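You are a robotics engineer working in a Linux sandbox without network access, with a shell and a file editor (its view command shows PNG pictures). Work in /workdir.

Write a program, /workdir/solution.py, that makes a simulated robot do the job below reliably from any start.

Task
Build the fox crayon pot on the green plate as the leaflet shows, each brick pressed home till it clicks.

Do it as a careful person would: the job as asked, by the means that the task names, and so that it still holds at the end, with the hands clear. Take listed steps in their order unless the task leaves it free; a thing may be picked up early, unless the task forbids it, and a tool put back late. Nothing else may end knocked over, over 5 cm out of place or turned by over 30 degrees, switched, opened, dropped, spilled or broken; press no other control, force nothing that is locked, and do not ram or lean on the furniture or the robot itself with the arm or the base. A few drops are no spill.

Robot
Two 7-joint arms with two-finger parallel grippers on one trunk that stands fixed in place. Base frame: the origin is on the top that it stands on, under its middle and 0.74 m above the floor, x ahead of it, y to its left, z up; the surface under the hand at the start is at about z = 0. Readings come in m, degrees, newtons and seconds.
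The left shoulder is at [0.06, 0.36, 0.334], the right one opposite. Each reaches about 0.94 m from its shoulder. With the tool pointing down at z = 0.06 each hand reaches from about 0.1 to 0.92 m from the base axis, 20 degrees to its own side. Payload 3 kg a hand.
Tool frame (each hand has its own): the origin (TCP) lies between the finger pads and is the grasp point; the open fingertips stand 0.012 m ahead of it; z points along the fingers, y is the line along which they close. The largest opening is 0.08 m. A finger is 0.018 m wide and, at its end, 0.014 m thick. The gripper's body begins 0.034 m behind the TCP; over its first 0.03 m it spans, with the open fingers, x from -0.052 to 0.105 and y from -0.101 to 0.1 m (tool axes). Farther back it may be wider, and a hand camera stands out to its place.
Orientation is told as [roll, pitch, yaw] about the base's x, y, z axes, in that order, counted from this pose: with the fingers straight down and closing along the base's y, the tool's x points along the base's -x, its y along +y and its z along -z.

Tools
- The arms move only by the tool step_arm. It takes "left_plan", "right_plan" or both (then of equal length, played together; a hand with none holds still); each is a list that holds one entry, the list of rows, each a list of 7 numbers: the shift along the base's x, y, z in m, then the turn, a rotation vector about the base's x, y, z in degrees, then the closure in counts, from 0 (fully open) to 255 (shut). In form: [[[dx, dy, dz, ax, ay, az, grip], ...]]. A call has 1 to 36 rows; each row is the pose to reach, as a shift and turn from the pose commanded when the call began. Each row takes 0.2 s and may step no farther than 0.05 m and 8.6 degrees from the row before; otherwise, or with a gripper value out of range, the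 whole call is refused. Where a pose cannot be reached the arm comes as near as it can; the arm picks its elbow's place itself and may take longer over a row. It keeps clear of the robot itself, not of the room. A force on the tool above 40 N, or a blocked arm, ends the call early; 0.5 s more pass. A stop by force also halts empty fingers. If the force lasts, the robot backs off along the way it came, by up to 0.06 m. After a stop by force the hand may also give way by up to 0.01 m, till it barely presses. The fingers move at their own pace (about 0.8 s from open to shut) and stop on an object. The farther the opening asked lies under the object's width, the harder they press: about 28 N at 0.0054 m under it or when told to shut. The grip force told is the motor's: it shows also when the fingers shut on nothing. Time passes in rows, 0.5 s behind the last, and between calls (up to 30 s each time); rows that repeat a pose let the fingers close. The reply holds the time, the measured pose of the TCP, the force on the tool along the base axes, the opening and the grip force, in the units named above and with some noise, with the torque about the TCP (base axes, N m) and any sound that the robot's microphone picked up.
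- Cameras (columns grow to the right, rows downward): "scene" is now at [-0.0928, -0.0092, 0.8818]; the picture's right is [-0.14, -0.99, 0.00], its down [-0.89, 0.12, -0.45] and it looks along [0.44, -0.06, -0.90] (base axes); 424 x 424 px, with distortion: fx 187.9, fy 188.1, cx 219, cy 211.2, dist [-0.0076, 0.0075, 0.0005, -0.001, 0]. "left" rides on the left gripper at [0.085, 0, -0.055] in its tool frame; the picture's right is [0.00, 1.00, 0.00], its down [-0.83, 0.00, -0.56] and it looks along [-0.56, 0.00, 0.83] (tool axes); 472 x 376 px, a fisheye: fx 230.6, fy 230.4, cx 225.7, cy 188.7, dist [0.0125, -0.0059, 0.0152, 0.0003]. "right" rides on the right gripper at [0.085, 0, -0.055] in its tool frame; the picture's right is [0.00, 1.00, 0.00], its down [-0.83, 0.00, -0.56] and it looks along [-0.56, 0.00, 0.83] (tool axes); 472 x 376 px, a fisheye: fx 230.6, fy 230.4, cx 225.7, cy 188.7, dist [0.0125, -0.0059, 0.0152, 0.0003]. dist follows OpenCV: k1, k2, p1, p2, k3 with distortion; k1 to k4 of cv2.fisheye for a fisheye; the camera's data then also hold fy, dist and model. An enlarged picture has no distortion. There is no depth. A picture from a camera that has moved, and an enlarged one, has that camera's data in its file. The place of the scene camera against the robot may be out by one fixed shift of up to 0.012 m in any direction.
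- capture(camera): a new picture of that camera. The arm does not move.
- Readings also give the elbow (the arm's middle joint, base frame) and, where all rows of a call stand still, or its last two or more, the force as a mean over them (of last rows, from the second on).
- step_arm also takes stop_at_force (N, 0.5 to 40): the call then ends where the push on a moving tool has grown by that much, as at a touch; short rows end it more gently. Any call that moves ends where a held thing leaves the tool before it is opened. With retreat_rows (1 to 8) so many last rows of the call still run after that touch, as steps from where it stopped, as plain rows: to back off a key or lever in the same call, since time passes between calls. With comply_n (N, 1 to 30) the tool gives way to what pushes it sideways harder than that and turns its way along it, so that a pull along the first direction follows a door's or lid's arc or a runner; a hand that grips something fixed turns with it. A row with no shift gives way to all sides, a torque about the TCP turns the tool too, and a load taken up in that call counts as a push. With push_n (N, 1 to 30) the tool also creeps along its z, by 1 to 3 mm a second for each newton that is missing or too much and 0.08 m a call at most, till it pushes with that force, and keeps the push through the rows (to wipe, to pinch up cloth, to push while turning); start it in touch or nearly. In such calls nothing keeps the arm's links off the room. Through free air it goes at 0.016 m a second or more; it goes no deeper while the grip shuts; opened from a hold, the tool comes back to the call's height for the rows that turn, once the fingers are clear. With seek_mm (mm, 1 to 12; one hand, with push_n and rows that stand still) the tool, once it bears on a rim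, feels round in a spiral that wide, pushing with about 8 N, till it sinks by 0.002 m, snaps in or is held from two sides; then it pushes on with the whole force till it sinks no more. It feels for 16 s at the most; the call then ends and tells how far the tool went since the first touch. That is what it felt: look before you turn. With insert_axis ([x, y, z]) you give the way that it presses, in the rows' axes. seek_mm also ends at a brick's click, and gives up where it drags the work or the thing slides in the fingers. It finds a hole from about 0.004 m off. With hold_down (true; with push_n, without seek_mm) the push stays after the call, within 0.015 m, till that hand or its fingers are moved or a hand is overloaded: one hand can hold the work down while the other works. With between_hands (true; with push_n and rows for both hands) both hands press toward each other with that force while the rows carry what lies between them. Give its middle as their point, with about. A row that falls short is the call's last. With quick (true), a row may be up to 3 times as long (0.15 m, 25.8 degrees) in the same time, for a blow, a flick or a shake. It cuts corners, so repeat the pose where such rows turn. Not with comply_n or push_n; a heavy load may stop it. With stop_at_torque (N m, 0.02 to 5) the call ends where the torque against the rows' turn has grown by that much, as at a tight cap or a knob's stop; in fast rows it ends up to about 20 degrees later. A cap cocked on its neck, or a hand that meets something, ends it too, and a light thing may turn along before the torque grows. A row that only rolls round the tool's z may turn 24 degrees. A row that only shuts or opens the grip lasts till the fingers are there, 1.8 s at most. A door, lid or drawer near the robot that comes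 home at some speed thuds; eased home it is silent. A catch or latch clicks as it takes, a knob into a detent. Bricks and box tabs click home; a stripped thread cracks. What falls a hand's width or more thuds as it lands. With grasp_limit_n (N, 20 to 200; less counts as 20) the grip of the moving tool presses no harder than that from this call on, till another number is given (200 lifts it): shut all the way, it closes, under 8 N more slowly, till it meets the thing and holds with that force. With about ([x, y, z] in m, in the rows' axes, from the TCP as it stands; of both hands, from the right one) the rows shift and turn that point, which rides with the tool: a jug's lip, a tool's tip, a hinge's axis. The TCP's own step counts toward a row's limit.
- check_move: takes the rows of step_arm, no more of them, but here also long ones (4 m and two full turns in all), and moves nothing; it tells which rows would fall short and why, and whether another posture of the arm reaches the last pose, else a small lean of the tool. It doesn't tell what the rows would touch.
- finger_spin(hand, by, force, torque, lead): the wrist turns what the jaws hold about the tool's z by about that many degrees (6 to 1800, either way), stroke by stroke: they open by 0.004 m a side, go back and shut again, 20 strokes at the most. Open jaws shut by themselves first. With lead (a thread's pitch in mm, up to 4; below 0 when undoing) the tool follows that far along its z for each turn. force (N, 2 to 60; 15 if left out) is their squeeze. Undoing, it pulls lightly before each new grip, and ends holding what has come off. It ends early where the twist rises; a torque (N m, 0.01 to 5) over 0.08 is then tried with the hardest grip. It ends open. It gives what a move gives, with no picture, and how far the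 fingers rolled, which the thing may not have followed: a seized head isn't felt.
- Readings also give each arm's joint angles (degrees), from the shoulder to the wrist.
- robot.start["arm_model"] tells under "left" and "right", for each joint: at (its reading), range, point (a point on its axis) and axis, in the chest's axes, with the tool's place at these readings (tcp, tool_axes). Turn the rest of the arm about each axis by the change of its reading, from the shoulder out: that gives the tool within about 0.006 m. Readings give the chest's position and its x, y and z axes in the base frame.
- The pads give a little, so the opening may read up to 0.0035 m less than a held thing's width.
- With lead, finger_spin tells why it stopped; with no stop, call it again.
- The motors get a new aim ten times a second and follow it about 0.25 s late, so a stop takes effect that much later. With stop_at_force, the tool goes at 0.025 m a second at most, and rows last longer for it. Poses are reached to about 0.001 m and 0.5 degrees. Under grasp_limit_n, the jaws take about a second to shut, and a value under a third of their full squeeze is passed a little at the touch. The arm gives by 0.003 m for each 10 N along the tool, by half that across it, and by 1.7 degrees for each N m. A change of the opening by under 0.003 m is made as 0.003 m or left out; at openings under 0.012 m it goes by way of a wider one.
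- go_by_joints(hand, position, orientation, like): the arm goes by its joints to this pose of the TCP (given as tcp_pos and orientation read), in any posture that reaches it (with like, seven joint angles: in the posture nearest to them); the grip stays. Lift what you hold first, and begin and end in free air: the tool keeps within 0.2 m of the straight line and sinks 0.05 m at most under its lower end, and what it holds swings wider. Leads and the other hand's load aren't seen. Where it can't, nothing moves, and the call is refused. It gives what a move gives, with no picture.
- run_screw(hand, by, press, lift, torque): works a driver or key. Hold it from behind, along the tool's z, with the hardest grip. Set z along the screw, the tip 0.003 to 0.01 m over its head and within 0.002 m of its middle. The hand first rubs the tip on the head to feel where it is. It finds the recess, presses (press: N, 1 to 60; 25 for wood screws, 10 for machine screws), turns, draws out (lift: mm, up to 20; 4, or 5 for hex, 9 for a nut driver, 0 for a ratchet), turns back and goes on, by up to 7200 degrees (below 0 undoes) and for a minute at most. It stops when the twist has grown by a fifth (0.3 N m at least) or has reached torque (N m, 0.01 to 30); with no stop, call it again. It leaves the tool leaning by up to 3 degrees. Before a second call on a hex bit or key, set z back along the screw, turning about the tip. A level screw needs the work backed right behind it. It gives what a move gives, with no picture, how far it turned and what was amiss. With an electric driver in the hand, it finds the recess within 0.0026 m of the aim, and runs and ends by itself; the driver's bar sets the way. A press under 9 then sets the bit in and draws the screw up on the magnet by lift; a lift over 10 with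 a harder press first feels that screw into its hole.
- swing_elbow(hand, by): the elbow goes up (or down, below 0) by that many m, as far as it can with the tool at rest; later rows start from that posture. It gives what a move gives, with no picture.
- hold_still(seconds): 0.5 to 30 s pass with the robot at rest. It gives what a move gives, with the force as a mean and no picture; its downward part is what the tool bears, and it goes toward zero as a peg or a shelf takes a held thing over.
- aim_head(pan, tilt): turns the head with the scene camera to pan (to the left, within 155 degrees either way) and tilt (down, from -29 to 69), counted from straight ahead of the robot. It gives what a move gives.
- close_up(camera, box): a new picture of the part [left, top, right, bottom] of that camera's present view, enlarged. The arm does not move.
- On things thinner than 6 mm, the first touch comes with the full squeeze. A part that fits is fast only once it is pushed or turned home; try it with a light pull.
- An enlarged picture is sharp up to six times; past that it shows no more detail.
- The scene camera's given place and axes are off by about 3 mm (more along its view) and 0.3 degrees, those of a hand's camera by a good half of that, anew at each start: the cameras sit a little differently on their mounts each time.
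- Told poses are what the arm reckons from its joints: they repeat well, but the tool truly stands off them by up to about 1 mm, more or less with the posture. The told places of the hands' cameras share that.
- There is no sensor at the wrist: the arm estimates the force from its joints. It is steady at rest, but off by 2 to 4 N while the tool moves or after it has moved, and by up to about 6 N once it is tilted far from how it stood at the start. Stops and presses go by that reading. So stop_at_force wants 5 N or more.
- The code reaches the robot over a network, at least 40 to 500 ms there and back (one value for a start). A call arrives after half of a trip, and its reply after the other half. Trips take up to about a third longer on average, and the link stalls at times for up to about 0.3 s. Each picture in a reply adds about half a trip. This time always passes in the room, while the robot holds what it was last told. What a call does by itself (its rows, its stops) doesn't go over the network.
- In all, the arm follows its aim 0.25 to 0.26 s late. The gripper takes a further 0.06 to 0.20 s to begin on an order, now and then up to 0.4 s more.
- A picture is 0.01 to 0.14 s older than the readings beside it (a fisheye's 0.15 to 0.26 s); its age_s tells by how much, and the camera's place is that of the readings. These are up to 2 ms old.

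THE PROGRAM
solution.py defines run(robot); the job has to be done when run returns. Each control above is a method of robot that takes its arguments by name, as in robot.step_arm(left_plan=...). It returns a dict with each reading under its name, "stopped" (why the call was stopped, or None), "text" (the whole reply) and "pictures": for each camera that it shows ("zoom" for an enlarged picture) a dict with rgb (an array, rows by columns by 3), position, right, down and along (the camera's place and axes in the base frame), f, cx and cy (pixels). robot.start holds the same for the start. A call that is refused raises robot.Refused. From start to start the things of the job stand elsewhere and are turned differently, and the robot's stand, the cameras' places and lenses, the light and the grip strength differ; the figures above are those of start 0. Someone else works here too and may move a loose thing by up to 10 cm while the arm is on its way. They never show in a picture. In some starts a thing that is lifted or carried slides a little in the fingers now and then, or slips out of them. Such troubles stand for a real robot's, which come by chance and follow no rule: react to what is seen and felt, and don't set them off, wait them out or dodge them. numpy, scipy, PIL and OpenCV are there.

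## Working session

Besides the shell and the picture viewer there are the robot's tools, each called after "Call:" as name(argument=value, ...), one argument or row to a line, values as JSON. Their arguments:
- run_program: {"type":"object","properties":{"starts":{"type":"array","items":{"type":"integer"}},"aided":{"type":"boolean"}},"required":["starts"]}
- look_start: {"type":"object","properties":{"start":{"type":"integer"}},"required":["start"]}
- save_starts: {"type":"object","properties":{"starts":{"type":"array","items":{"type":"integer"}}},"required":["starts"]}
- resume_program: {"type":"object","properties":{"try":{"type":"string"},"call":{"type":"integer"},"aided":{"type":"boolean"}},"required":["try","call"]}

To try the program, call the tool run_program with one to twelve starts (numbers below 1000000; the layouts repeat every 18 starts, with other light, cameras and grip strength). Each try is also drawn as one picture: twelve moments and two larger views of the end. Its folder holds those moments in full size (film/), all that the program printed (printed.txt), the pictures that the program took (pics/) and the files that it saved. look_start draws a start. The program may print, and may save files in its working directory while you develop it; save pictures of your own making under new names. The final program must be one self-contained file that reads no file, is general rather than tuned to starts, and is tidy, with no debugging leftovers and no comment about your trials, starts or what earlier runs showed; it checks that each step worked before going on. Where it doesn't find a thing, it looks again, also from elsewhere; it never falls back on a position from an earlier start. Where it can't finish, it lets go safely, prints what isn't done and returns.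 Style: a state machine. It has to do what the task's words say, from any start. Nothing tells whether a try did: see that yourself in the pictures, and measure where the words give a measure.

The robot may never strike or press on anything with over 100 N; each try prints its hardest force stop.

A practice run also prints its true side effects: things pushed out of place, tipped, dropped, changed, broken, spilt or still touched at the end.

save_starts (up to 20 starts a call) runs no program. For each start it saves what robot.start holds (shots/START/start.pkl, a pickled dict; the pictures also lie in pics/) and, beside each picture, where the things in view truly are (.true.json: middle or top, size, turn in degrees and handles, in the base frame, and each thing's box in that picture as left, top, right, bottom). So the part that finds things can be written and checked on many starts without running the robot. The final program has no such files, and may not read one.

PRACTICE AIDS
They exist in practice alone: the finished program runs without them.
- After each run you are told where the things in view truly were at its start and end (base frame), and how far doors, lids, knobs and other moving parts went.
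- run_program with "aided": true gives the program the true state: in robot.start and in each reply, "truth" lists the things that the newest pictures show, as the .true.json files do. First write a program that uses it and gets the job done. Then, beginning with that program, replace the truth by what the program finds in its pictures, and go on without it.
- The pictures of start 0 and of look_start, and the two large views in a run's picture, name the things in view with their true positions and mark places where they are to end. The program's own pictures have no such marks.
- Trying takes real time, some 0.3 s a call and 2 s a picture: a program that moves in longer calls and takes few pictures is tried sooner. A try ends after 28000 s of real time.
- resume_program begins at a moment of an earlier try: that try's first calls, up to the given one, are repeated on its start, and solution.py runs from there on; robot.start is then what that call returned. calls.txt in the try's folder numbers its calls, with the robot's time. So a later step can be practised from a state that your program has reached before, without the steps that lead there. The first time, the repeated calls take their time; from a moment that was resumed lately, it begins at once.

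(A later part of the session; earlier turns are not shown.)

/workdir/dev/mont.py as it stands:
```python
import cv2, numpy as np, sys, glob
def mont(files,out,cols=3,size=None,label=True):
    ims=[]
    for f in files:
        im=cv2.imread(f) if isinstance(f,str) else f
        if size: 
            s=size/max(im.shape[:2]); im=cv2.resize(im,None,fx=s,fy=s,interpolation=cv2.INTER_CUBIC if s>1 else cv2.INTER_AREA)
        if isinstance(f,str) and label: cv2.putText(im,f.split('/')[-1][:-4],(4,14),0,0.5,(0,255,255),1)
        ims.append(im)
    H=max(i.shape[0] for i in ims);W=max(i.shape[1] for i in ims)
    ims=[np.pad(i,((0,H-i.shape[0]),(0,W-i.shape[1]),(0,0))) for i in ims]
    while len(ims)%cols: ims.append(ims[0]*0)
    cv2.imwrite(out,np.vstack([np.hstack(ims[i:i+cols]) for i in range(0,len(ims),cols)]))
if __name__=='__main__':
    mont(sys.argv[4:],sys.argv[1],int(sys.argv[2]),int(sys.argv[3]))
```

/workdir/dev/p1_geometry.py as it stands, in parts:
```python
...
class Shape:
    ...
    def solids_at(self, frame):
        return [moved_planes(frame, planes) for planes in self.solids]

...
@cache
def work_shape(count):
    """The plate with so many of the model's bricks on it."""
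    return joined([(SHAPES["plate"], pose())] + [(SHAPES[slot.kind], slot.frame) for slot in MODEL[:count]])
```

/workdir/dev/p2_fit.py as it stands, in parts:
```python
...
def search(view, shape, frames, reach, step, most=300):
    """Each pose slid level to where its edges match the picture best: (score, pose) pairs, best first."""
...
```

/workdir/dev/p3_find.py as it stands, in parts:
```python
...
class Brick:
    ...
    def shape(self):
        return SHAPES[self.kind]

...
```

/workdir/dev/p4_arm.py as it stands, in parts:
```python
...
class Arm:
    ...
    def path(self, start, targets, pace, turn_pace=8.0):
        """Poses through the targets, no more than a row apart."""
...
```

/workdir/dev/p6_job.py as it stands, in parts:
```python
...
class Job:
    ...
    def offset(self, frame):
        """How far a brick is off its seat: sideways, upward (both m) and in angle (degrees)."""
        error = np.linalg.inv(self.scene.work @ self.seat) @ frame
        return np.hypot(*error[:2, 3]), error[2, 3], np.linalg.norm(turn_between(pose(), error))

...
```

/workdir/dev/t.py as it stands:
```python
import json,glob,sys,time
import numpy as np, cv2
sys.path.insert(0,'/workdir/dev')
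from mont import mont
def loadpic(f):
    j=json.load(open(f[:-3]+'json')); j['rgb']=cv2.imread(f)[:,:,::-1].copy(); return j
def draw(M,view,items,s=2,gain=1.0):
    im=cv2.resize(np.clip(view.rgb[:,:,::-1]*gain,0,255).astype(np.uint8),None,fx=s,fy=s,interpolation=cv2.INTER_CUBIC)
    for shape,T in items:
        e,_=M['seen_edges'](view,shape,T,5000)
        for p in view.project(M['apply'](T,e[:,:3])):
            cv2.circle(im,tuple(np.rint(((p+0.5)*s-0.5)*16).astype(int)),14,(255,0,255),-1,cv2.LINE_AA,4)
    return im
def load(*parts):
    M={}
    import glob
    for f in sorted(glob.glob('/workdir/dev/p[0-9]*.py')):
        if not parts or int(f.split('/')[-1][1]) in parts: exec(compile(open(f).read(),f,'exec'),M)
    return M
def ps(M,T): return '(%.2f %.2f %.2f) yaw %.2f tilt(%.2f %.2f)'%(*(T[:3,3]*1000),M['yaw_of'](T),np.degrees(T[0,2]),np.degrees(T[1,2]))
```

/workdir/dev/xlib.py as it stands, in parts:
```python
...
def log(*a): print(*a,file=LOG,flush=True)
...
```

View /tmp/m.png

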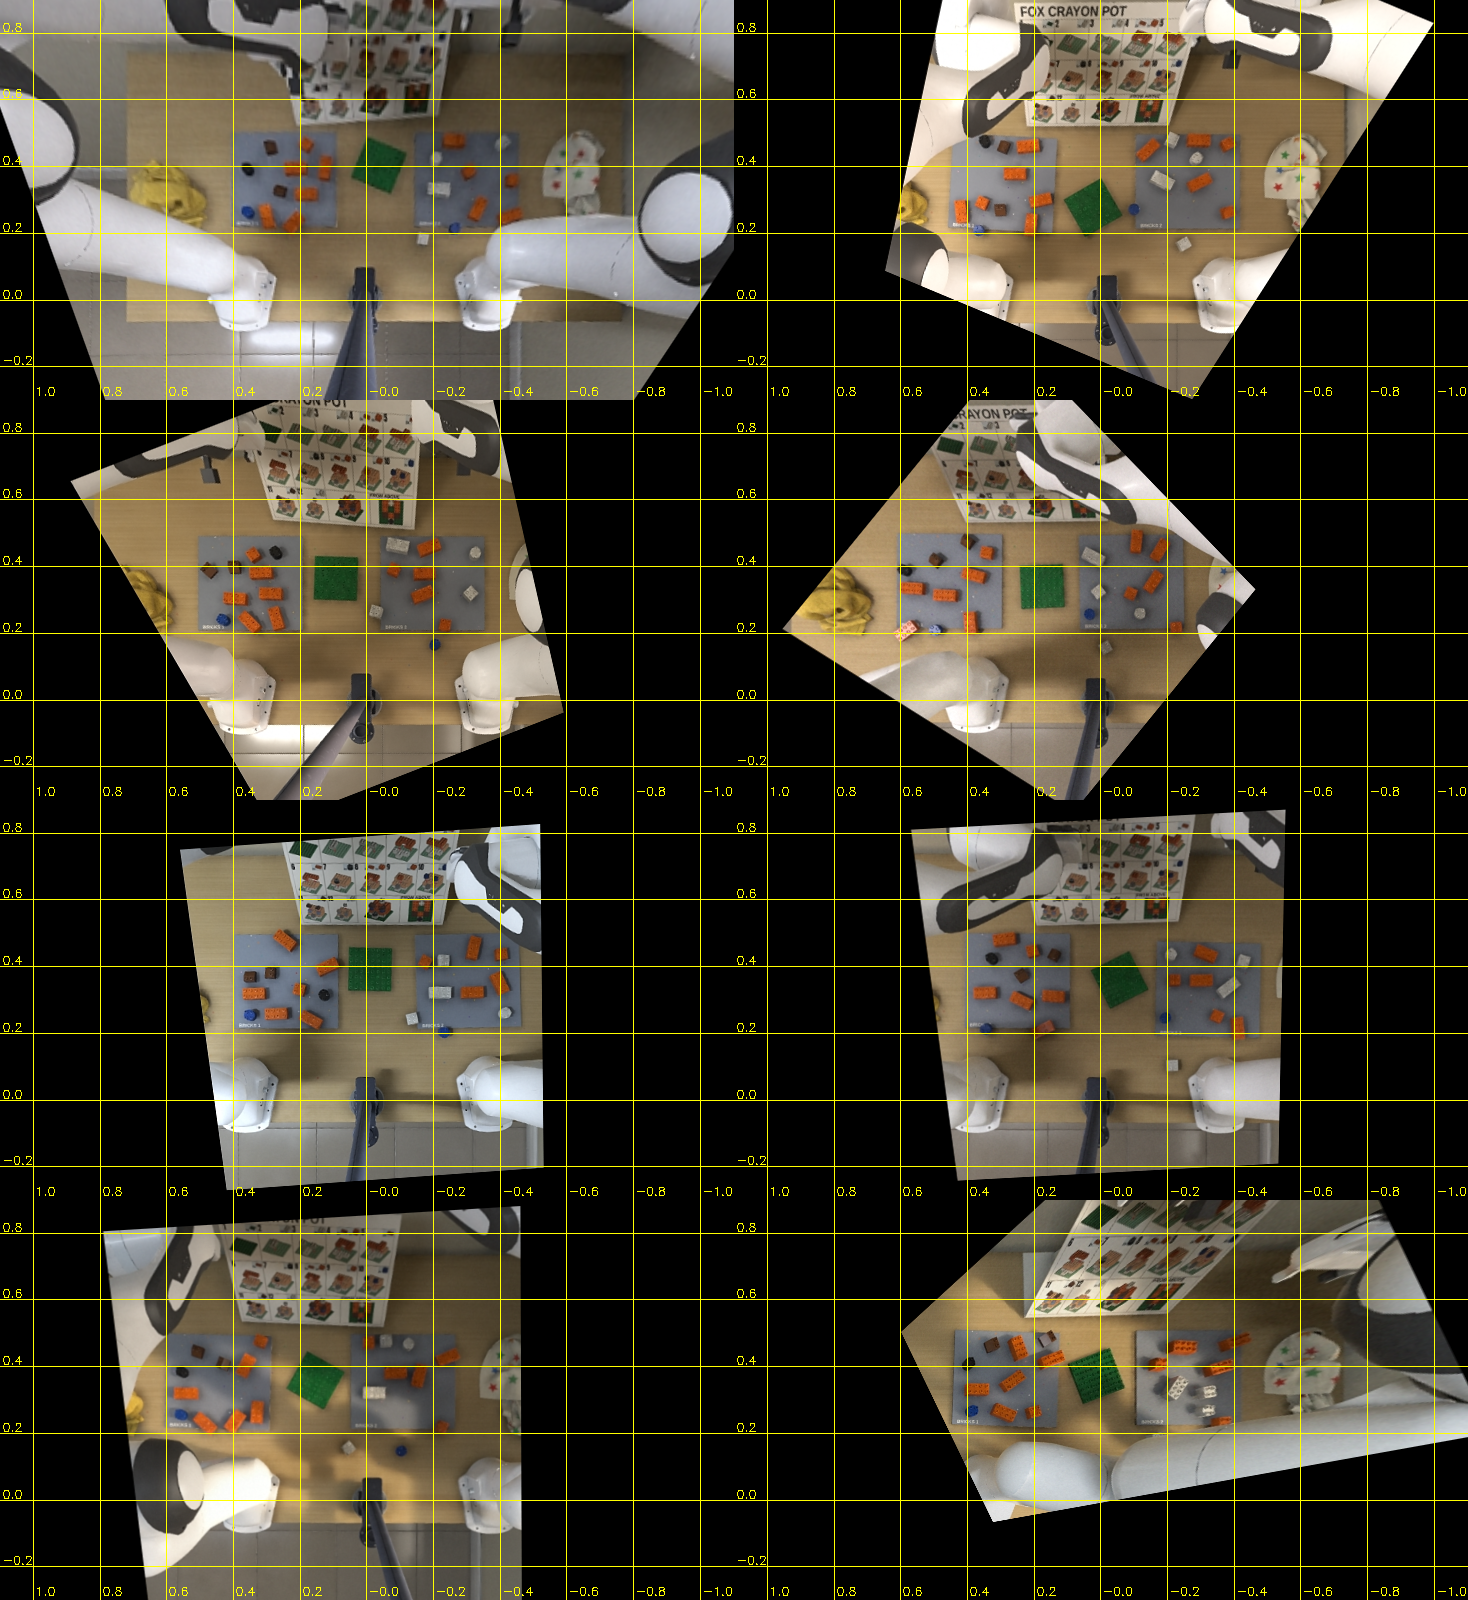

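```bash
cd /workdir/runs && tail -n 22 017_start1/log.txt | cut -c1-260; echo ------; grep -v '^> ' 017_start0/log.txt | awk '/DONE step 10/{f=1} f' | cut -c1-220 | head -50; echo; grep -A22 -m1 '^survey' 017_start2/log.txt | cut -c1-140
```

```text
   measure 0.91 0.85 rel (0.37 -0.04 2.99) y0.00 t(0.04 0.27) held (-12.46 0.02 -19.72) y-0.31 t(-0.32 -0.48) work (278.07 31.32 0.58) y-60.41 t(0.25 0.07)
> press 533s
       400.9 right [0.3216, 0.0515, 0.0456] miss 0.5 F [-2.1, -0.9, 0.3] w 0.0306 click  
> verify 551s
   measure 0.88 0.86 rel (0.38 -0.08 -0.18) y0.00 t(0.09 -0.04) held (-11.83 0.32 -49.66) y-0.28 t(-0.24 -0.42) work (278.26 30.61 0.64) y-60.48 t(0.17 0.06)
DONE step 6: orange long brick at studs (5, 7) clicked 405.3
> choose 552s
> inspect 558s
inspect [('black', 'round', '(469.02 347.56 2.35) y18.70 t(-0.39 0.84)', np.float64(0.74))]
> choose 561s
> grasp 562s
grasp left builds black round hold (0.00 0.00 20.20) y-90.00 t(0.00 0.00) w 31.7 open 47.7 stretch 0.336 wind -25
   close (469.56 344.20 2.96) y19.31 t(-1.54 1.37) 0.69 [ 0.5 -3.4  0.6]
> carry 571s
   measure 0.67 0.71 rel (-1.91 0.58 34.22) y-0.53 t(2.46 -8.65) held (-2.56 -0.46 -20.39) y89.98 t(8.76 2.11) work (278.99 30.50 0.14) y-60.09 t(-0.10 0.32)
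> enter 579s
       429.1 left [0.2361, 0.0078, 0.0648] miss 0.0 F [-1.7, -1.7, -0.7] w 0.0304  stopped in row 7 (left hand): the force on the tool changed by as much as was asked; the commanded pose now lies on the row's line, as far along as th 
> back_off 584s
   BACK OFF
   measure 0.67 0.56 rel (-0.04 -3.83 20.11) y-4.43 t(-1.66 -2.59) held (-1.67 0.17 -21.30) y85.57 t(9.10 -0.18) work (278.48 30.54 2.36) y-59.73 t(1.45 1.88)
   measure 0.65 0.80 rel (0.36 -4.63 18.37) y-4.33 t(-3.91 8.08) held (0.56 1.47 -21.59) y84.96 t(0.78 -1.93) work (279.59 30.57 0.13) y-60.01 t(-0.38 0.27)
> press 592s
------
DONE step 10: blue round brick at studs (2, 3) clicked 670.8
inspect [('blue', 'round', '(202.61 -263.20 -7.70) y90.91 t(5.23 0.58)', np.float64(0.62))]
grasp right MOVES blue round hold (3.59 -3.59 22.88) y-45.00 t(17.39 -17.39) w 31.7 open 47.7 stretch 0.225 wind -33
   close (208.49 -257.32 -2.84) y94.96 t(-6.33 -8.85) 0.60 [5.9 5.9 4.9]
       683.6 right [0.2083, -0.2592, 0.0505] miss 30.0 F [-0.4, 0.8, -0.9] w 0.0478   [-54.6, 8.0, 82.3, 173.9, -22.3, 35.7, 4.9]
inspect [('blue', 'round', '(202.15 -263.61 -8.11) y90.09 t(6.18 1.13)', np.float64(0.59))]
grasp right MOVES blue round hold (3.59 -3.59 22.88) y-45.00 t(17.39 -17.39) w 31.7 open 47.7 stretch 0.229 wind -34
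   close (208.19 -258.86 -4.95) y95.72 t(-5.24 -4.44) 0.54 [6.  4.8 3.2]
       690.9 right [0.2078, -0.2598, 0.0499] miss 31.7 F [0.1, -0.9, -0.4] w 0.0478   [-54.2, 8.8, 81.2, 173.9, -24.5, 35.9, 6.3]
inspect [('blue', 'round', '(202.13 -263.19 -8.20) y90.51 t(7.11 1.04)', np.float64(0.59))]
grasp right MOVES blue round hold (3.59 -3.59 22.88) y-45.00 t(17.39 -17.39) w 31.7 open 47.7 stretch 0.232 wind -34
   close (206.61 -259.63 -7.04) y94.67 t(-1.14 -1.20) 0.52 [4.5 3.6 1.2]
       698.1 right [0.2083, -0.2591, 0.0497] miss 34.1 F [-1.5, 2.3, -1.7] w 0.0478   [-50.0, 12.8, 74.9, 171.7, -28.3, 40.0, 9.0]
inspect [('blue', 'round', '(201.62 -263.51 -8.46) y90.29 t(7.67 1.19)', np.float64(0.57))]
grasp right MOVES blue round hold (3.59 -3.59 22.88) y-45.00 t(17.39 -17.39) w 31.7 open 47.7 stretch 0.234 wind -34
   close (204.38 -260.07 -8.84) y86.29 t(5.33 0.36) 0.49 [ 2.8  3.4 -0.4]
inspect [('blue', 'round', '(204.03 -262.30 -2.53) y0.55 t(3.64 2.02)', np.float64(0.6))]
   check right (209.01 -257.87 19.93) y-133.77 t(-20.62 -19.48) 4 right hand would fall short: row 4 (row 4: the arm would meet the robot's body; short by 0.03 m and 0.0 degrees; another posture of the arm reaches the la
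grasp right MOVES blue round hold (6.77 6.77 22.88) y45.00 t(17.39 17.39) w 31.7 open 47.7 stretch 0.227 wind -34
   close (209.55 -261.45 2.46) y0.43 t(-11.92 0.12) 0.88 [5.5 0.8 5. ]
       710.8 right [0.2117, -0.2547, 0.0556] miss 29.4 F [1.1, 1.3, -2.7] w 0.0478   [-62.7, 9.1, 91.4, 173.6, -26.8, 37.1, 10.9]
inspect [('blue', 'round', '(202.27 -263.12 -8.04) y90.67 t(6.46 0.35)', np.float64(0.61))]
grasp right MOVES blue round hold (3.59 -3.59 22.88) y-45.00 t(17.39 -17.39) w 31.7 open 47.7 stretch 0.228 wind -34
   close (208.14 -258.10 -5.95) y89.60 t(-4.40 -5.48) 0.54 [5.9 5.  2.1]
       718.0 right [0.2092, -0.2591, 0.0507] miss 33.4 F [0.0, 1.4, -1.2] w 0.0478   [-54.1, 10.8, 79.5, 172.9, -25.9, 37.8, 6.6]
inspect [('blue', 'round', '(203.03 -263.47 -7.77) y90.54 t(4.84 0.84)', np.float64(0.6))]
grasp right MOVES blue round hold (3.59 -3.59 22.88) y-45.00 t(17.39 -17.39) w 31.7 open 47.7 stretch 0.224 wind -34
   close (208.77 -259.15 -4.15) y89.69 t(-6.41 -3.80) 0.54 [5.7 4.3 3.6]
       725.3 right [0.2088, -0.2591, 0.0502] miss 31.1 F [0.9, 0.6, -1.4] w 0.0478   [-53.0, 8.1, 80.6, 173.7, -22.7, 35.9, 5.5]
inspect [('blue', 'round', '(203.45 -263.49 -6.27) y90.39 t(4.66 1.45)', np.float64(0.6))]
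   check right (208.86 -259.31 16.14) y-133.47 t(-21.69 -18.85) 4 right hand would fall short: row 4 (row 4: the arm would meet the robot's body; short by 0.035 m and 0.0 degrees; another posture of the arm reaches the l
grasp right MOVES blue round hold (6.77 -6.77 22.88) y-45.00 t(17.39 -17.39) w 31.7 open 47.7 stretch 0.229 wind -34
   close (207.67 -260.13 -6.49) y89.52 t(-3.60 -1.48) 0.53 [ 4.2  3.4 -0.2]
       732.9 right [0.2124, -0.2553, 0.0507] miss 33.8 F [-0.5, -0.3, -0.2] w 0.0478   [-53.3, 8.4, 81.5, 173.5, -25.2, 35.4, 8.9]
inspect [('blue', 'round', '(203.40 -263.21 -1.83) y0.24 t(4.75 1.43)', np.float64(0.6))]
   check right (208.85 -259.04 20.58) y-133.46 t(-21.77 -18.82) 4 right hand would fall short: row 4 (row 4: the arm would meet the robot's body; short by 0.028 m and 0.0 degrees; another posture of the arm reaches the l
grasp right MOVES blue round hold (6.77 6.77 22.88) y45.00 t(17.39 17.39) w 31.7 open 47.7 stretch 0.228 wind -34
   close (209.64 -261.75 2.48) y0.36 t(-11.88 0.05) 0.87 [6.2 1.5 4.3]
       740.4 right [0.2116, -0.2555, 0.0562] miss 30.0 F [0.9, 0.6, 0.3] w 0.0478   [-64.8, 10.2, 92.0, 173.8, -27.8, 37.4, 11.1]
inspect [('blue', 'round', '(201.96 -263.20 -8.44) y0.56 t(6.88 0.85)', np.float64(0.58))]
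grasp right MOVES blue round hold (3.59 3.59 22.88) y45.00 t(17.39 17.39) w 31.7 open 47.7 stretch 0.231 wind -34
   close (206.97 -258.69 -5.60) y-1.51 t(-1.81 -4.02) 0.55 [5.  4.5 2.8]
       747.7 right [0.2091, -0.2588, 0.0497] miss 32.2 F [0.0, -0.2, 0.1] w 0.0478   [-54.3, 9.3, 80.4, 173.7, -24.4, 35.6, 6.0]
inspect [('blue', 'round', '(203.30 -263.35 -3.17) y0.34 t(4.54 1.68)', np.float64(0.58))]
   check right (208.65 -259.07 19.24) y-133.52 t(-21.54 -19.09) 4 right hand would fall short: row 4 (row 4: the arm would meet the robot's body; short by 0.035 m and 0.0 degrees; another posture of the arm reaches the l
grasp right MOVES blue round hold (6.77 6.77 22.88) y45.00 t(17.39 17.39) w 31.7 open 47.7 stretch 0.228 wind -34
   close (208.67 -260.25 -0.81) y-0.39 t(-9.02 -2.06) 0.63 [5.4 3.1 2.4]
       755.1 right [0.2111, -0.2559, 0.054] miss 31.0 F [-0.1, 1.0, -2.6] w 0.0478   [-60.6, 10.4, 87.5, 173.5, -28.5, 37.2, 11.2]
inspect [('blue', 'round', '(202.04 -263.52 -8.37) y90.50 t(6.85 0.74)', np.float64(0.6))]
grasp right MOVES blue round hold (3.59 -3.59 22.88) y-45.00 t(17.39 -17.39) w 31.7 open 47.7 stretch 0.230 wind -34

survey [('blackround', 1), ('blueround', 2), ('orangelong', 8), ('orangesquare', 3), ('whitelong', 1), ('whiteround', 1), ('whitesquare', 2)
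    orange long (317.88 274.00 6.48) y88.64 t(-0.07 -0.52) 0.88 [[1.0, 0.0, 0.0]]
    orange long (456.01 -188.43 4.12) y110.42 t(-1.01 -0.49) 0.86 [[1.0, 0.0, 0.0], [1.0, 0.0, 0.0]]
    orange long (303.74 377.18 4.25) y86.98 t(-0.76 0.12) 0.86 [[1.0, 0.0, 0.0]]
    white long (459.01 -97.64 6.45) y77.91 t(-0.85 0.07) 0.85 [[0.0, 0.0, 0.0]]
    orange long (380.12 302.78 3.94) y92.54 t(-0.30 0.14) 0.85 [[0.97, 0.0, 0.0]]
    orange long (376.83 -176.12 4.46) y91.99 t(-0.13 -0.18) 0.83 [[0.98, 0.0, 0.0], [0.98, 0.0, 0.0]]
    orange long (245.48 258.30 6.11) y15.97 t(0.44 -0.08) 0.82 [[0.99, 0.0, 0.0]]
    orange long (234.49 336.68 5.05) y44.89 t(0.26 -0.01) 0.82 [[0.43, 0.0, 0.0], [0.42, 0.0, 0.0]]
    orange long (314.55 -170.34 5.83) y112.05 t(0.41 0.37) 0.81 [[1.0, 0.0, 0.0]]
    white square (318.27 -309.91 7.76) y43.37 t(-0.31 -0.49) 0.87 [[0.0, 0.0, 0.0]]
    orange square (433.18 325.75 2.23) y35.86 t(-0.54 0.02) 0.86 [[0.99, 0.0, 0.0]]
    orange square (226.30 -234.26 5.52) y80.39 t(0.15 -0.46) 0.85 [[1.0, 0.0, 0.0], [1.0, 0.0, 0.0]]
    white round (436.57 -324.34 6.23) y41.61 t(-0.98 -0.02) 0.85 [[0.0, 0.0, 0.0]]
    orange square (388.65 -86.43 3.70) y65.47 t(-0.36 -0.50) 0.84 [[0.99, 0.0, 0.0]]
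    blue round (241.02 411.90 2.32) y59.24 t(-0.44 0.44) 0.82 [[0.0, 0.86, 0.04]]
    blue round (169.48 -204.25 -2.40) y10.35 t(0.06 -0.60) 0.80 [[0.0, 0.24, 0.37]]
    black round (440.66 260.10 1.03) y32.56 t(-0.70 0.73) 0.79 [[0.0, 0.0, 1.0]]
    white square (264.10 -31.44 -1.04) y72.10 t(2.95 2.02) 0.69 [[0.0, 0.0, 0.0]]
> choose 80s
> inspect 80s
inspect [('white', 'long', '(459.75 -96.68 6.55) y77.95 t(-0.35 0.10)', np.float64(0.89))]
> choose 85s
```

```bash
cd /workdir && python3 dev/mont.py /tmp/m.png 4 420 runs/017_start1/*_[gim]10.jpg runs/017_start4/*_[gim]10.jpg; for s in 4 0 2; do grep -v '^> ' runs/017_start$s/log.txt | awk '/DONE step 6.*5, 7/{f=1;next} /DONE step 7/{f=0} f' | cut -c1-200; echo; done
```

```text
inspect [('black', 'round', '(311.09 125.06 4.08) y46.38 t(-0.13 0.54)', np.float64(0.86))]
grasp left builds black round hold (0.00 0.00 20.20) y-90.00 t(0.00 0.00) w 31.7 open 47.7 stretch 0.274 wind 44
   close (311.89 124.72 5.26) y46.16 t(0.00 0.45) 0.90 [ 0.8 -0.3  1.2]
   measure 0.86 0.84 rel (-0.85 -1.32 33.56) y0.22 t(-0.14 0.70) held (0.42 0.28 -20.19) y90.19 t(-0.29 0.04) work (393.47 -9.83 0.05) y-91.43 t(-0.12 -0.28)
   measure 0.80 0.89 rel (-1.30 -0.77 7.84) y-0.14 t(-0.02 -0.23) held (0.27 0.26 -19.92) y90.22 t(-0.12 0.15) work (393.24 -9.89 0.22) y-91.44 t(0.13 -0.27)
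       387.0 left [0.3453, -0.0087, 0.0486] miss 2.3 F [-1.5, 3.5, 8.3] w 0.03   
   measure 0.77 0.89 rel (-0.00 0.37 3.06) y-0.27 t(0.16 -0.55) held (-0.66 0.32 -19.69) y90.05 t(0.24 0.20) work (393.58 -10.09 0.16) y-91.48 t(0.10 -0.24)
       389.8 left [0.3454, -0.0084, 0.0454] miss 0.4 F [-1.5, 2.3, 0.9] w 0.03 click  
   measure 0.82 0.88 rel (0.07 -0.85 -0.55) y0.03 t(-0.07 0.60) held (-0.15 0.74 -49.83) y90.27 t(0.01 0.12) work (394.24 -10.11 0.49) y-91.56 t(-0.31 -0.19)

inspect [('black', 'round', '(380.94 342.66 3.30) y3.40 t(-4.43 -0.12)', np.float64(0.83))]
grasp left builds black round hold (0.00 0.00 20.20) y-90.00 t(0.00 0.00) w 31.7 open 47.7 stretch 0.243 wind -38
   close (378.83 342.10 5.34) y3.84 t(-0.33 0.47) 0.88 [-2.1 -0.6  2. ]
   measure 0.80 0.79 rel (0.89 0.48 33.91) y-0.54 t(-0.04 -0.09) held (0.19 0.25 -19.82) y89.72 t(-0.47 0.09) work (399.28 -37.75 0.09) y-112.95 t(-0.19 0.21)
   measure 0.81 0.81 rel (1.14 1.24 7.61) y-0.16 t(-0.12 -0.36) held (-0.01 0.18 -19.89) y89.63 t(-0.41 0.01) work (399.09 -37.68 0.30) y-112.91 t(-0.37 0.30)
   measure 0.81 0.82 rel (0.23 -1.04 2.80) y0.36 t(-0.09 1.61) held (0.60 0.33 -19.62) y90.05 t(-2.11 -0.13) work (399.25 -37.57 0.49) y-112.81 t(-0.40 0.34)
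       430.9 left [0.3548, -0.019, 0.0451] miss 0.2 F [2.1, -0.4, 0.2] w 0.0304 click  
   measure 0.84 0.82 rel (0.03 -1.06 -0.79) y-0.24 t(0.42 0.32) held (1.17 0.10 -50.26) y89.84 t(-2.02 0.05) work (398.04 -37.58 -0.04) y-112.90 t(-0.22 0.24)

       404.6 right [0.3612, -0.5987, 0.2965] miss 0.0 F [-0.4, 1.4, 2.3] w 0.0494  stopped in row 22 (right hand): the force on the tool passed its limit at 100 N (the readings are from after the stop
inspect [('black', 'round', '(439.76 259.84 2.77) y33.05 t(-0.48 0.15)', np.float64(0.79))]
grasp left builds black round hold (0.00 0.00 20.20) y-90.00 t(0.00 0.00) w 31.7 open 47.7 stretch 0.320 wind 3
   close (439.87 259.03 4.77) y32.75 t(-0.05 0.42) 0.88 [ 0.1 -0.8  2. ]
   measure 0.78 0.72 rel (1.29 1.51 35.01) y0.35 t(-0.31 0.62) held (-0.14 0.25 -18.68) y90.26 t(-0.71 -0.03) work (369.20 88.14 0.10) y-92.09 t(-0.09 0.08)
   measure 0.79 0.76 rel (1.88 1.05 7.29) y0.55 t(-0.62 0.03) held (-0.14 0.52 -19.00) y90.51 t(-0.61 -0.60) work (369.11 88.09 0.17) y-92.04 t(-0.18 0.02)
       424.7 left [0.3211, 0.0893, 0.0486] miss 3.5 F [-1.0, 0.2, 11.4] w 0.0304   
   measure 0.80 0.78 rel (-0.36 -0.06 3.64) y0.07 t(0.43 -0.45) held (0.34 0.41 -19.47) y90.54 t(-0.35 -0.35) work (369.35 88.07 0.14) y-92.02 t(-0.30 0.04)
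       427.8 left [0.3213, 0.0896, 0.0444] miss 0.7 F [1.6, -0.8, 2.3] w 0.0304 click  
   measure 0.82 0.79 rel (-0.02 -1.24 -0.78) y-0.14 t(0.19 0.70) held (0.43 0.54 -49.42) y90.33 t(-1.07 -0.09) work (368.25 87.82 0.31) y-92.03 t(-0.07 0.03)
```

View /tmp/m.png

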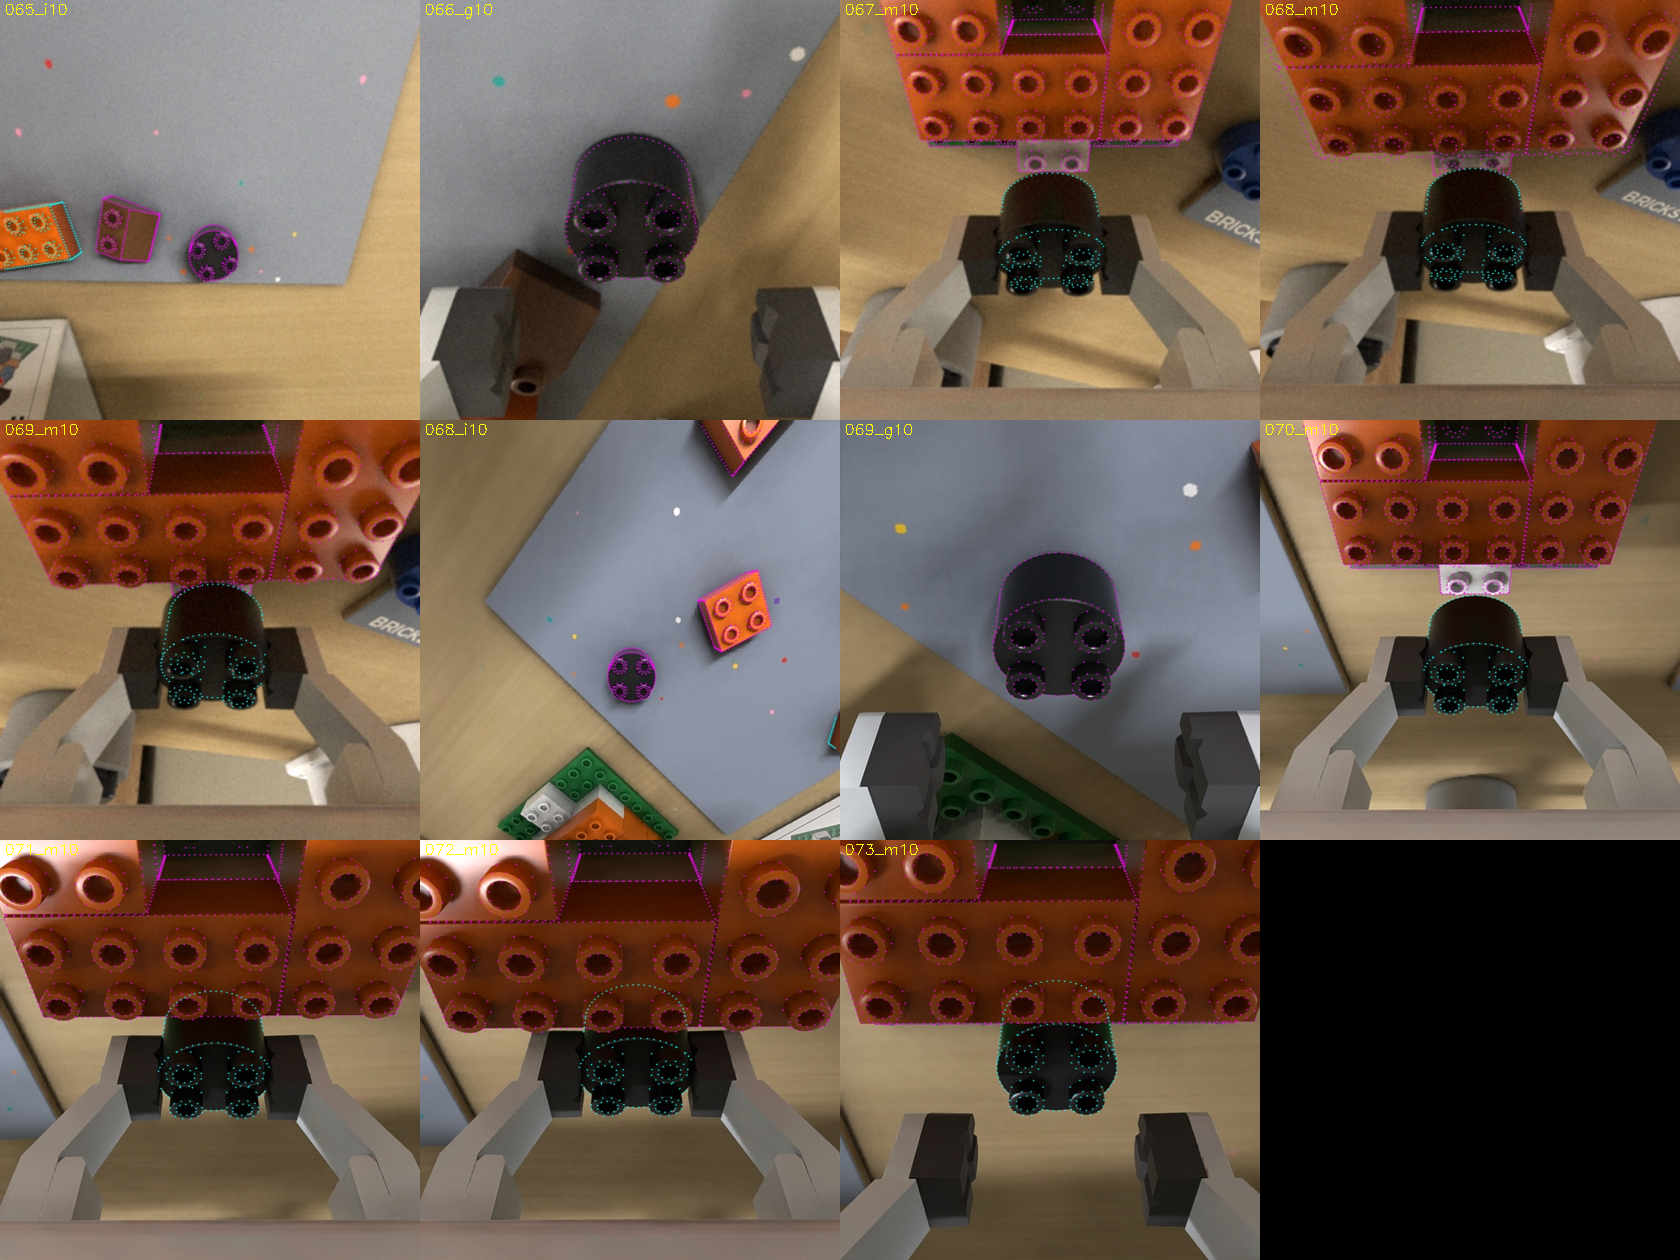

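```bash
cd /workdir && du -sh runs; df -h /workdir | tail -1; ls runs/017_start1/pics | wc -l; ls runs/017_start1/pics | tail -12; python3 - <<'EOF'
import glob,cv2,numpy as np,sys,json
sys.path.insert(0,'dev'); from mont import mont
fs=sorted(glob.glob('runs/017_start1/pics/*zoom.png'))
print(len(fs)); 
ims=[]
for f in fs[-4:-2]:
    im=cv2.imread(f); print(f,im.shape,json.load(open(f[:-3]+'json')))
    h,w=im.shape[:2]
    c=im[h//4:h*3//4+30,w//4:w*3//4+30]
    ims.append(cv2.resize((255*(c/255.)**0.45).astype('u1'),None,fx=3,fy=3,interpolation=cv2.INTER_NEAREST))
mont(ims,'/tmp/m.png',2)
EOF
```

```text
430M	runs
/dev/vda        252G  1.9G   80G   3% /
202
285_zoom.json
285_zoom.png
289_zoom.json
289_zoom.png
292_zoom.json
292_zoom.png
296_zoom.json
296_zoom.png
299_zoom.json
299_zoom.png
302_zoom.json
302_zoom.png
98
runs/017_start1/pics/292_zoom.png (472, 472, 3) {'position': [0.44, 0.4295, 0.1115], 'right': [0.9465, 0.3225, 0.0051], 'down': [0.2614, -0.7764, 0.5736], 'along': [0.1889, -0.5416, -0.8191], 'f': 574.7, 'cx': 234.8, 'cy': 165.8, 'age_s': 0.17}
runs/017_start1/pics/296_zoom.png (472, 472, 3) {'position': [0.3088, 0.0496, 0.1343], 'right': [0.4909, -0.8712, -0.0009], 'down': [-0.7185, -0.4054, 0.5652], 'along': [-0.4928, -0.2768, -0.825], 'f': 353.0, 'cx': 231.4, 'cy': 145.3, 'age_s': 0.168}
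```

View /tmp/m.png

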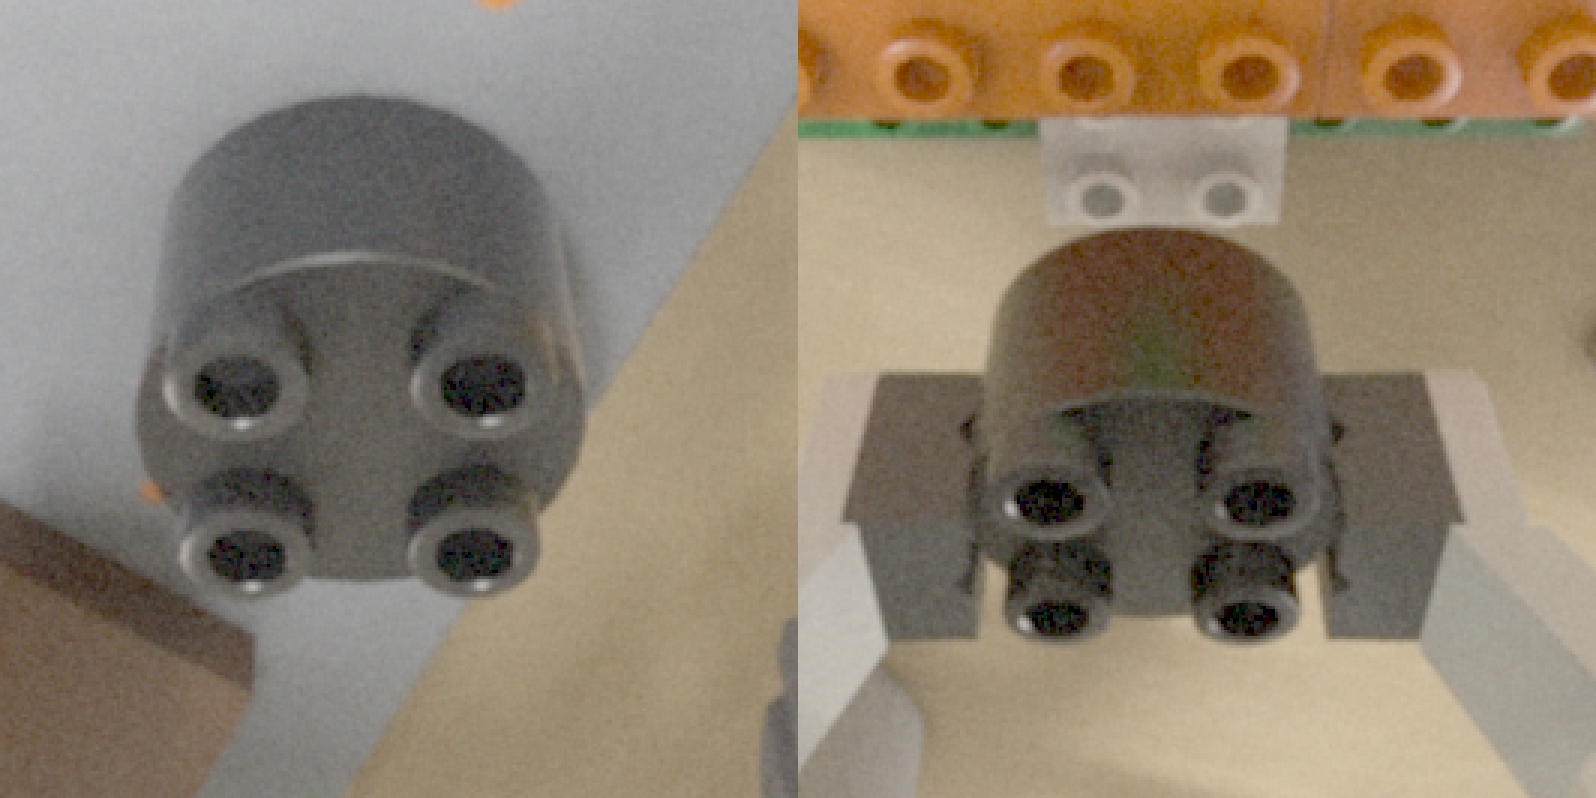

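```bash
cd /workdir/dev && cp p2_fit.py /tmp/p2_old.py && cat > b1.py <<'EOF'
# bench: pair the saved overlay names with the run's zoom pictures, from the log
import re,glob,sys,pickle
from t import *
def cases(run):
    zs=sorted(glob.glob(f'/workdir/runs/{run}/pics/*zoom.png'))
    return zs
if __name__=='__main__':
    for run in ('017_start0','017_start1','017_start2','017_start4'):
        zs=cases(run); L=open(f'/workdir/runs/{run}/log.txt').read().split('\n')
        print(run,len(zs),sum(l.startswith('   measure') for l in L),sum(l.startswith('   close') for l in L),sum(l.startswith('inspect') for l in L),sum(l.startswith('survey') for l in L),sum(l.startswith('calibrate') for l in L),sum(l.startswith('find_work') for l in L),zs[-1][-14:])
EOF
python3 b1.py; grep -c close_up ../runs/017_start0/calls.txt;  grep -c close_up ../runs/017_start4/calls.txt
```

```text
017_start0 172 74 32 35 1 4 1 s/615_zoom.png
017_start1 98 43 12 12 1 4 1 s/302_zoom.png
017_start2 216 71 21 21 4 4 1 s/587_zoom.png
017_start4 175 86 28 29 1 4 1 s/570_zoom.png
172
175
```

```bash
cd /workdir/dev && cat > b1.py <<'EOF'
import re,glob,sys,pickle
from t import *
NUM=r'\((-?[\d.]+) (-?[\d.]+) (-?[\d.]+)\) y(-?[\d.]+) t\((-?[\d.]+) (-?[\d.]+)\)'
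def P(M,g):
    x,y,z,yaw,a,b=map(float,g); T=M['pose']((x/1e3,y/1e3,z/1e3),yaw); return M['moved'](T,turn=(-b,a,0))
def cases(M,run):
    zs=sorted(glob.glob(f'/workdir/runs/{run}/pics/*zoom.png'),key=lambda f:int(f.split('/')[-1].split('_')[0])); L=open(f'/workdir/runs/{run}/log.txt').read().split('\n')
    i=7; out=[]; count=0; state=''; kind=None; mounts=[]
    for n,l in enumerate(L):
        if l.startswith('> '): state=l.split()[1]
        if l.startswith('survey'): out+=[dict(type='survey',f=f) for f in zs[i:i+24]]; i+=24
        elif l.startswith('inspect'):
            m=re.search(r"'(\w+)', '(\w+)', '"+NUM,l)
            if m: out.append(dict(type='inspect',f=zs[i],colour=m[1],kind=m[2],T=P(M,m.groups()[2:])))
            i+=1
        elif l.startswith('grasp'): colour,kind=l.split()[3:5]
        elif l.startswith('   close'): out.append(dict(type='close',f=zs[i],colour=colour,kind=kind,T=P(M,re.findall(NUM,l)[0]))); i+=1
        elif l.startswith('   measure'):
            g=re.findall(NUM,l); done=L[n+1].startswith('DONE')
            out.append(dict(type='done' if done else state,f=zs[i],colour=colour,kind=kind,count=count,rel=P(M,g[0]),work=P(M,g[2]))); i+=1
        elif l.startswith('DONE'): count+=1
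    return out
def bench(M,runs,kinds=None):
    rng=np.random.default_rng(1); res=[]
    for run in runs:
        for c in cases(M,run):
            if c['type']!='done' or (kinds and c['kind'] not in kinds): continue
            slot=M['MODEL'][c['count']]; shape=M['SHAPES'][c['kind']]; ws=M['work_shape'](c['count'])
            v=M['View'](loadpic(c['f'])); seat=c['work']@slot.frame
            v.screens=ws.solids_at(c['work']) if M.get('SCREEN') else []
            errs=[]
            for k in range(3):
                g=M['moved'](seat,rng.uniform(-.002,.002,3),rng.uniform(-3,3,3))
                F,s=M['locate'](v,shape,g,0.003); errs.append((F,s))
            _,bad=M['locate'](v,shape,M['moved'](seat,(0.008,0.007,0.002),(0,0,20)),0.001)
            v.screens=shape.solids_at(seat)
            W,sw=M['locate'](v,ws,M['moved'](c['work'],rng.uniform(-.002,.002,3),rng.uniform(-1,1,3)),0.005)
            e=[np.linalg.inv(W@slot.frame)@F for F,s in errs]
            res.append((run,c['count'],c['colour'],c['kind'],[np.hypot(*x[:2,3])*1e3 for x in e],[x[2,3]*1e3 for x in e],[np.linalg.norm(M['turn_between'](np.eye(4),x)) for x in e],[s for F,s in errs],bad,sw))
    return res
def report(res,every=False):
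    from collections import defaultdict
    G=defaultdict(list)
    for r in res:
        G[r[2],r[3]].append(r)
        if every: print(r[:4],*[np.round(x,2) for x in r[4:]])
    for k,rs in sorted(G.items()):
        a=lambda i:np.concatenate([np.atleast_1d(r[i]) for r in rs])
        print('%-20s n%2d xy %.2f/%.2f z %.2f/%.2f ang %.2f/%.2f score %.2f/%.2f bad %.2f/%.2f work %.2f/%.2f'%(k[0]+k[1],len(rs),a(4).mean(),a(4).max(),a(5).mean(),np.abs(a(5)).max(),a(6).mean(),a(6).max(),a(7).mean(),a(7).min(),a(8).mean(),a(8).max(),a(9).mean(),a(9).min()))
RUNS=('017_start0','017_start1','017_start2','017_start4')
if __name__=='__main__':
    M=load(1,2,3); M['SCREEN']=len(sys.argv)>1; t=time.time(); report(bench(M,RUNS)); print(time.time()-t)
EOF
python3 b1.py & python3 b1.py s > /tmp/o2; wait; cat /tmp/o2
```

```text
blackround           n 3 xy 0.64/1.03 z -0.24/0.75 ang 1.17/2.37 score 0.83/0.82 bad 0.43/0.49 work 0.71/0.51
blueround            n 5 xy 0.39/0.79 z -0.31/0.73 ang 0.36/0.64 score 0.80/0.72 bad 0.42/0.49 work 0.77/0.71
brownslope           n 2 xy 0.55/0.64 z 0.35/0.41 ang 1.15/1.62 score 0.81/0.79 bad 0.44/0.48 work 0.78/0.75
orangelong           n30 xy 0.71/7.66 z -0.01/3.62 ang 0.64/6.71 score 0.83/0.51 bad 0.40/0.56 work 0.79/0.66
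orangesquare         n10 xy 0.75/6.70 z 0.18/1.31 ang 0.95/5.25 score 0.80/0.56 bad 0.41/0.55 work 0.75/0.68
whitelong            n 4 xy 1.05/3.50 z -0.40/1.76 ang 0.43/1.03 score 0.89/0.88 bad 0.40/0.47 work 0.75/0.41
whiteround           n 1 xy 0.16/0.16 z 0.09/0.10 ang 0.22/0.23 score 0.85/0.85 bad 0.31/0.31 work 0.76/0.76
whitesquare          n 8 xy 0.27/1.35 z 0.21/5.31 ang 0.48/4.02 score 0.82/0.51 bad 0.38/0.46 work 0.78/0.64
20.31354069709778
blackround           n 3 xy 1.28/5.04 z -0.74/3.32 ang 1.57/5.88 score 0.84/0.67 bad 0.42/0.49 work 0.71/0.51
blueround            n 5 xy 0.41/2.25 z -0.16/2.14 ang 0.33/2.04 score 0.85/0.77 bad 0.43/0.51 work 0.77/0.71
brownslope           n 2 xy 0.42/0.47 z 0.26/0.42 ang 1.00/1.62 score 0.81/0.78 bad 0.44/0.48 work 0.78/0.75
orangelong           n30 xy 0.72/9.53 z -0.04/3.36 ang 0.67/5.39 score 0.86/0.51 bad 0.40/0.56 work 0.79/0.66
orangesquare         n10 xy 0.60/5.49 z 0.32/2.78 ang 0.79/4.20 score 0.85/0.56 bad 0.42/0.54 work 0.75/0.68
whitelong            n 4 xy 1.04/3.37 z -0.31/1.66 ang 0.42/1.02 score 0.90/0.89 bad 0.40/0.47 work 0.75/0.41
whiteround           n 1 xy 0.04/0.04 z 0.22/0.22 ang 0.10/0.11 score 0.85/0.85 bad 0.31/0.31 work 0.76/0.76
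whitesquare          n 8 xy 0.24/1.35 z 0.32/5.31 ang 0.50/4.02 score 0.86/0.51 bad 0.40/0.52 work 0.78/0.64
21.39767289161682
```

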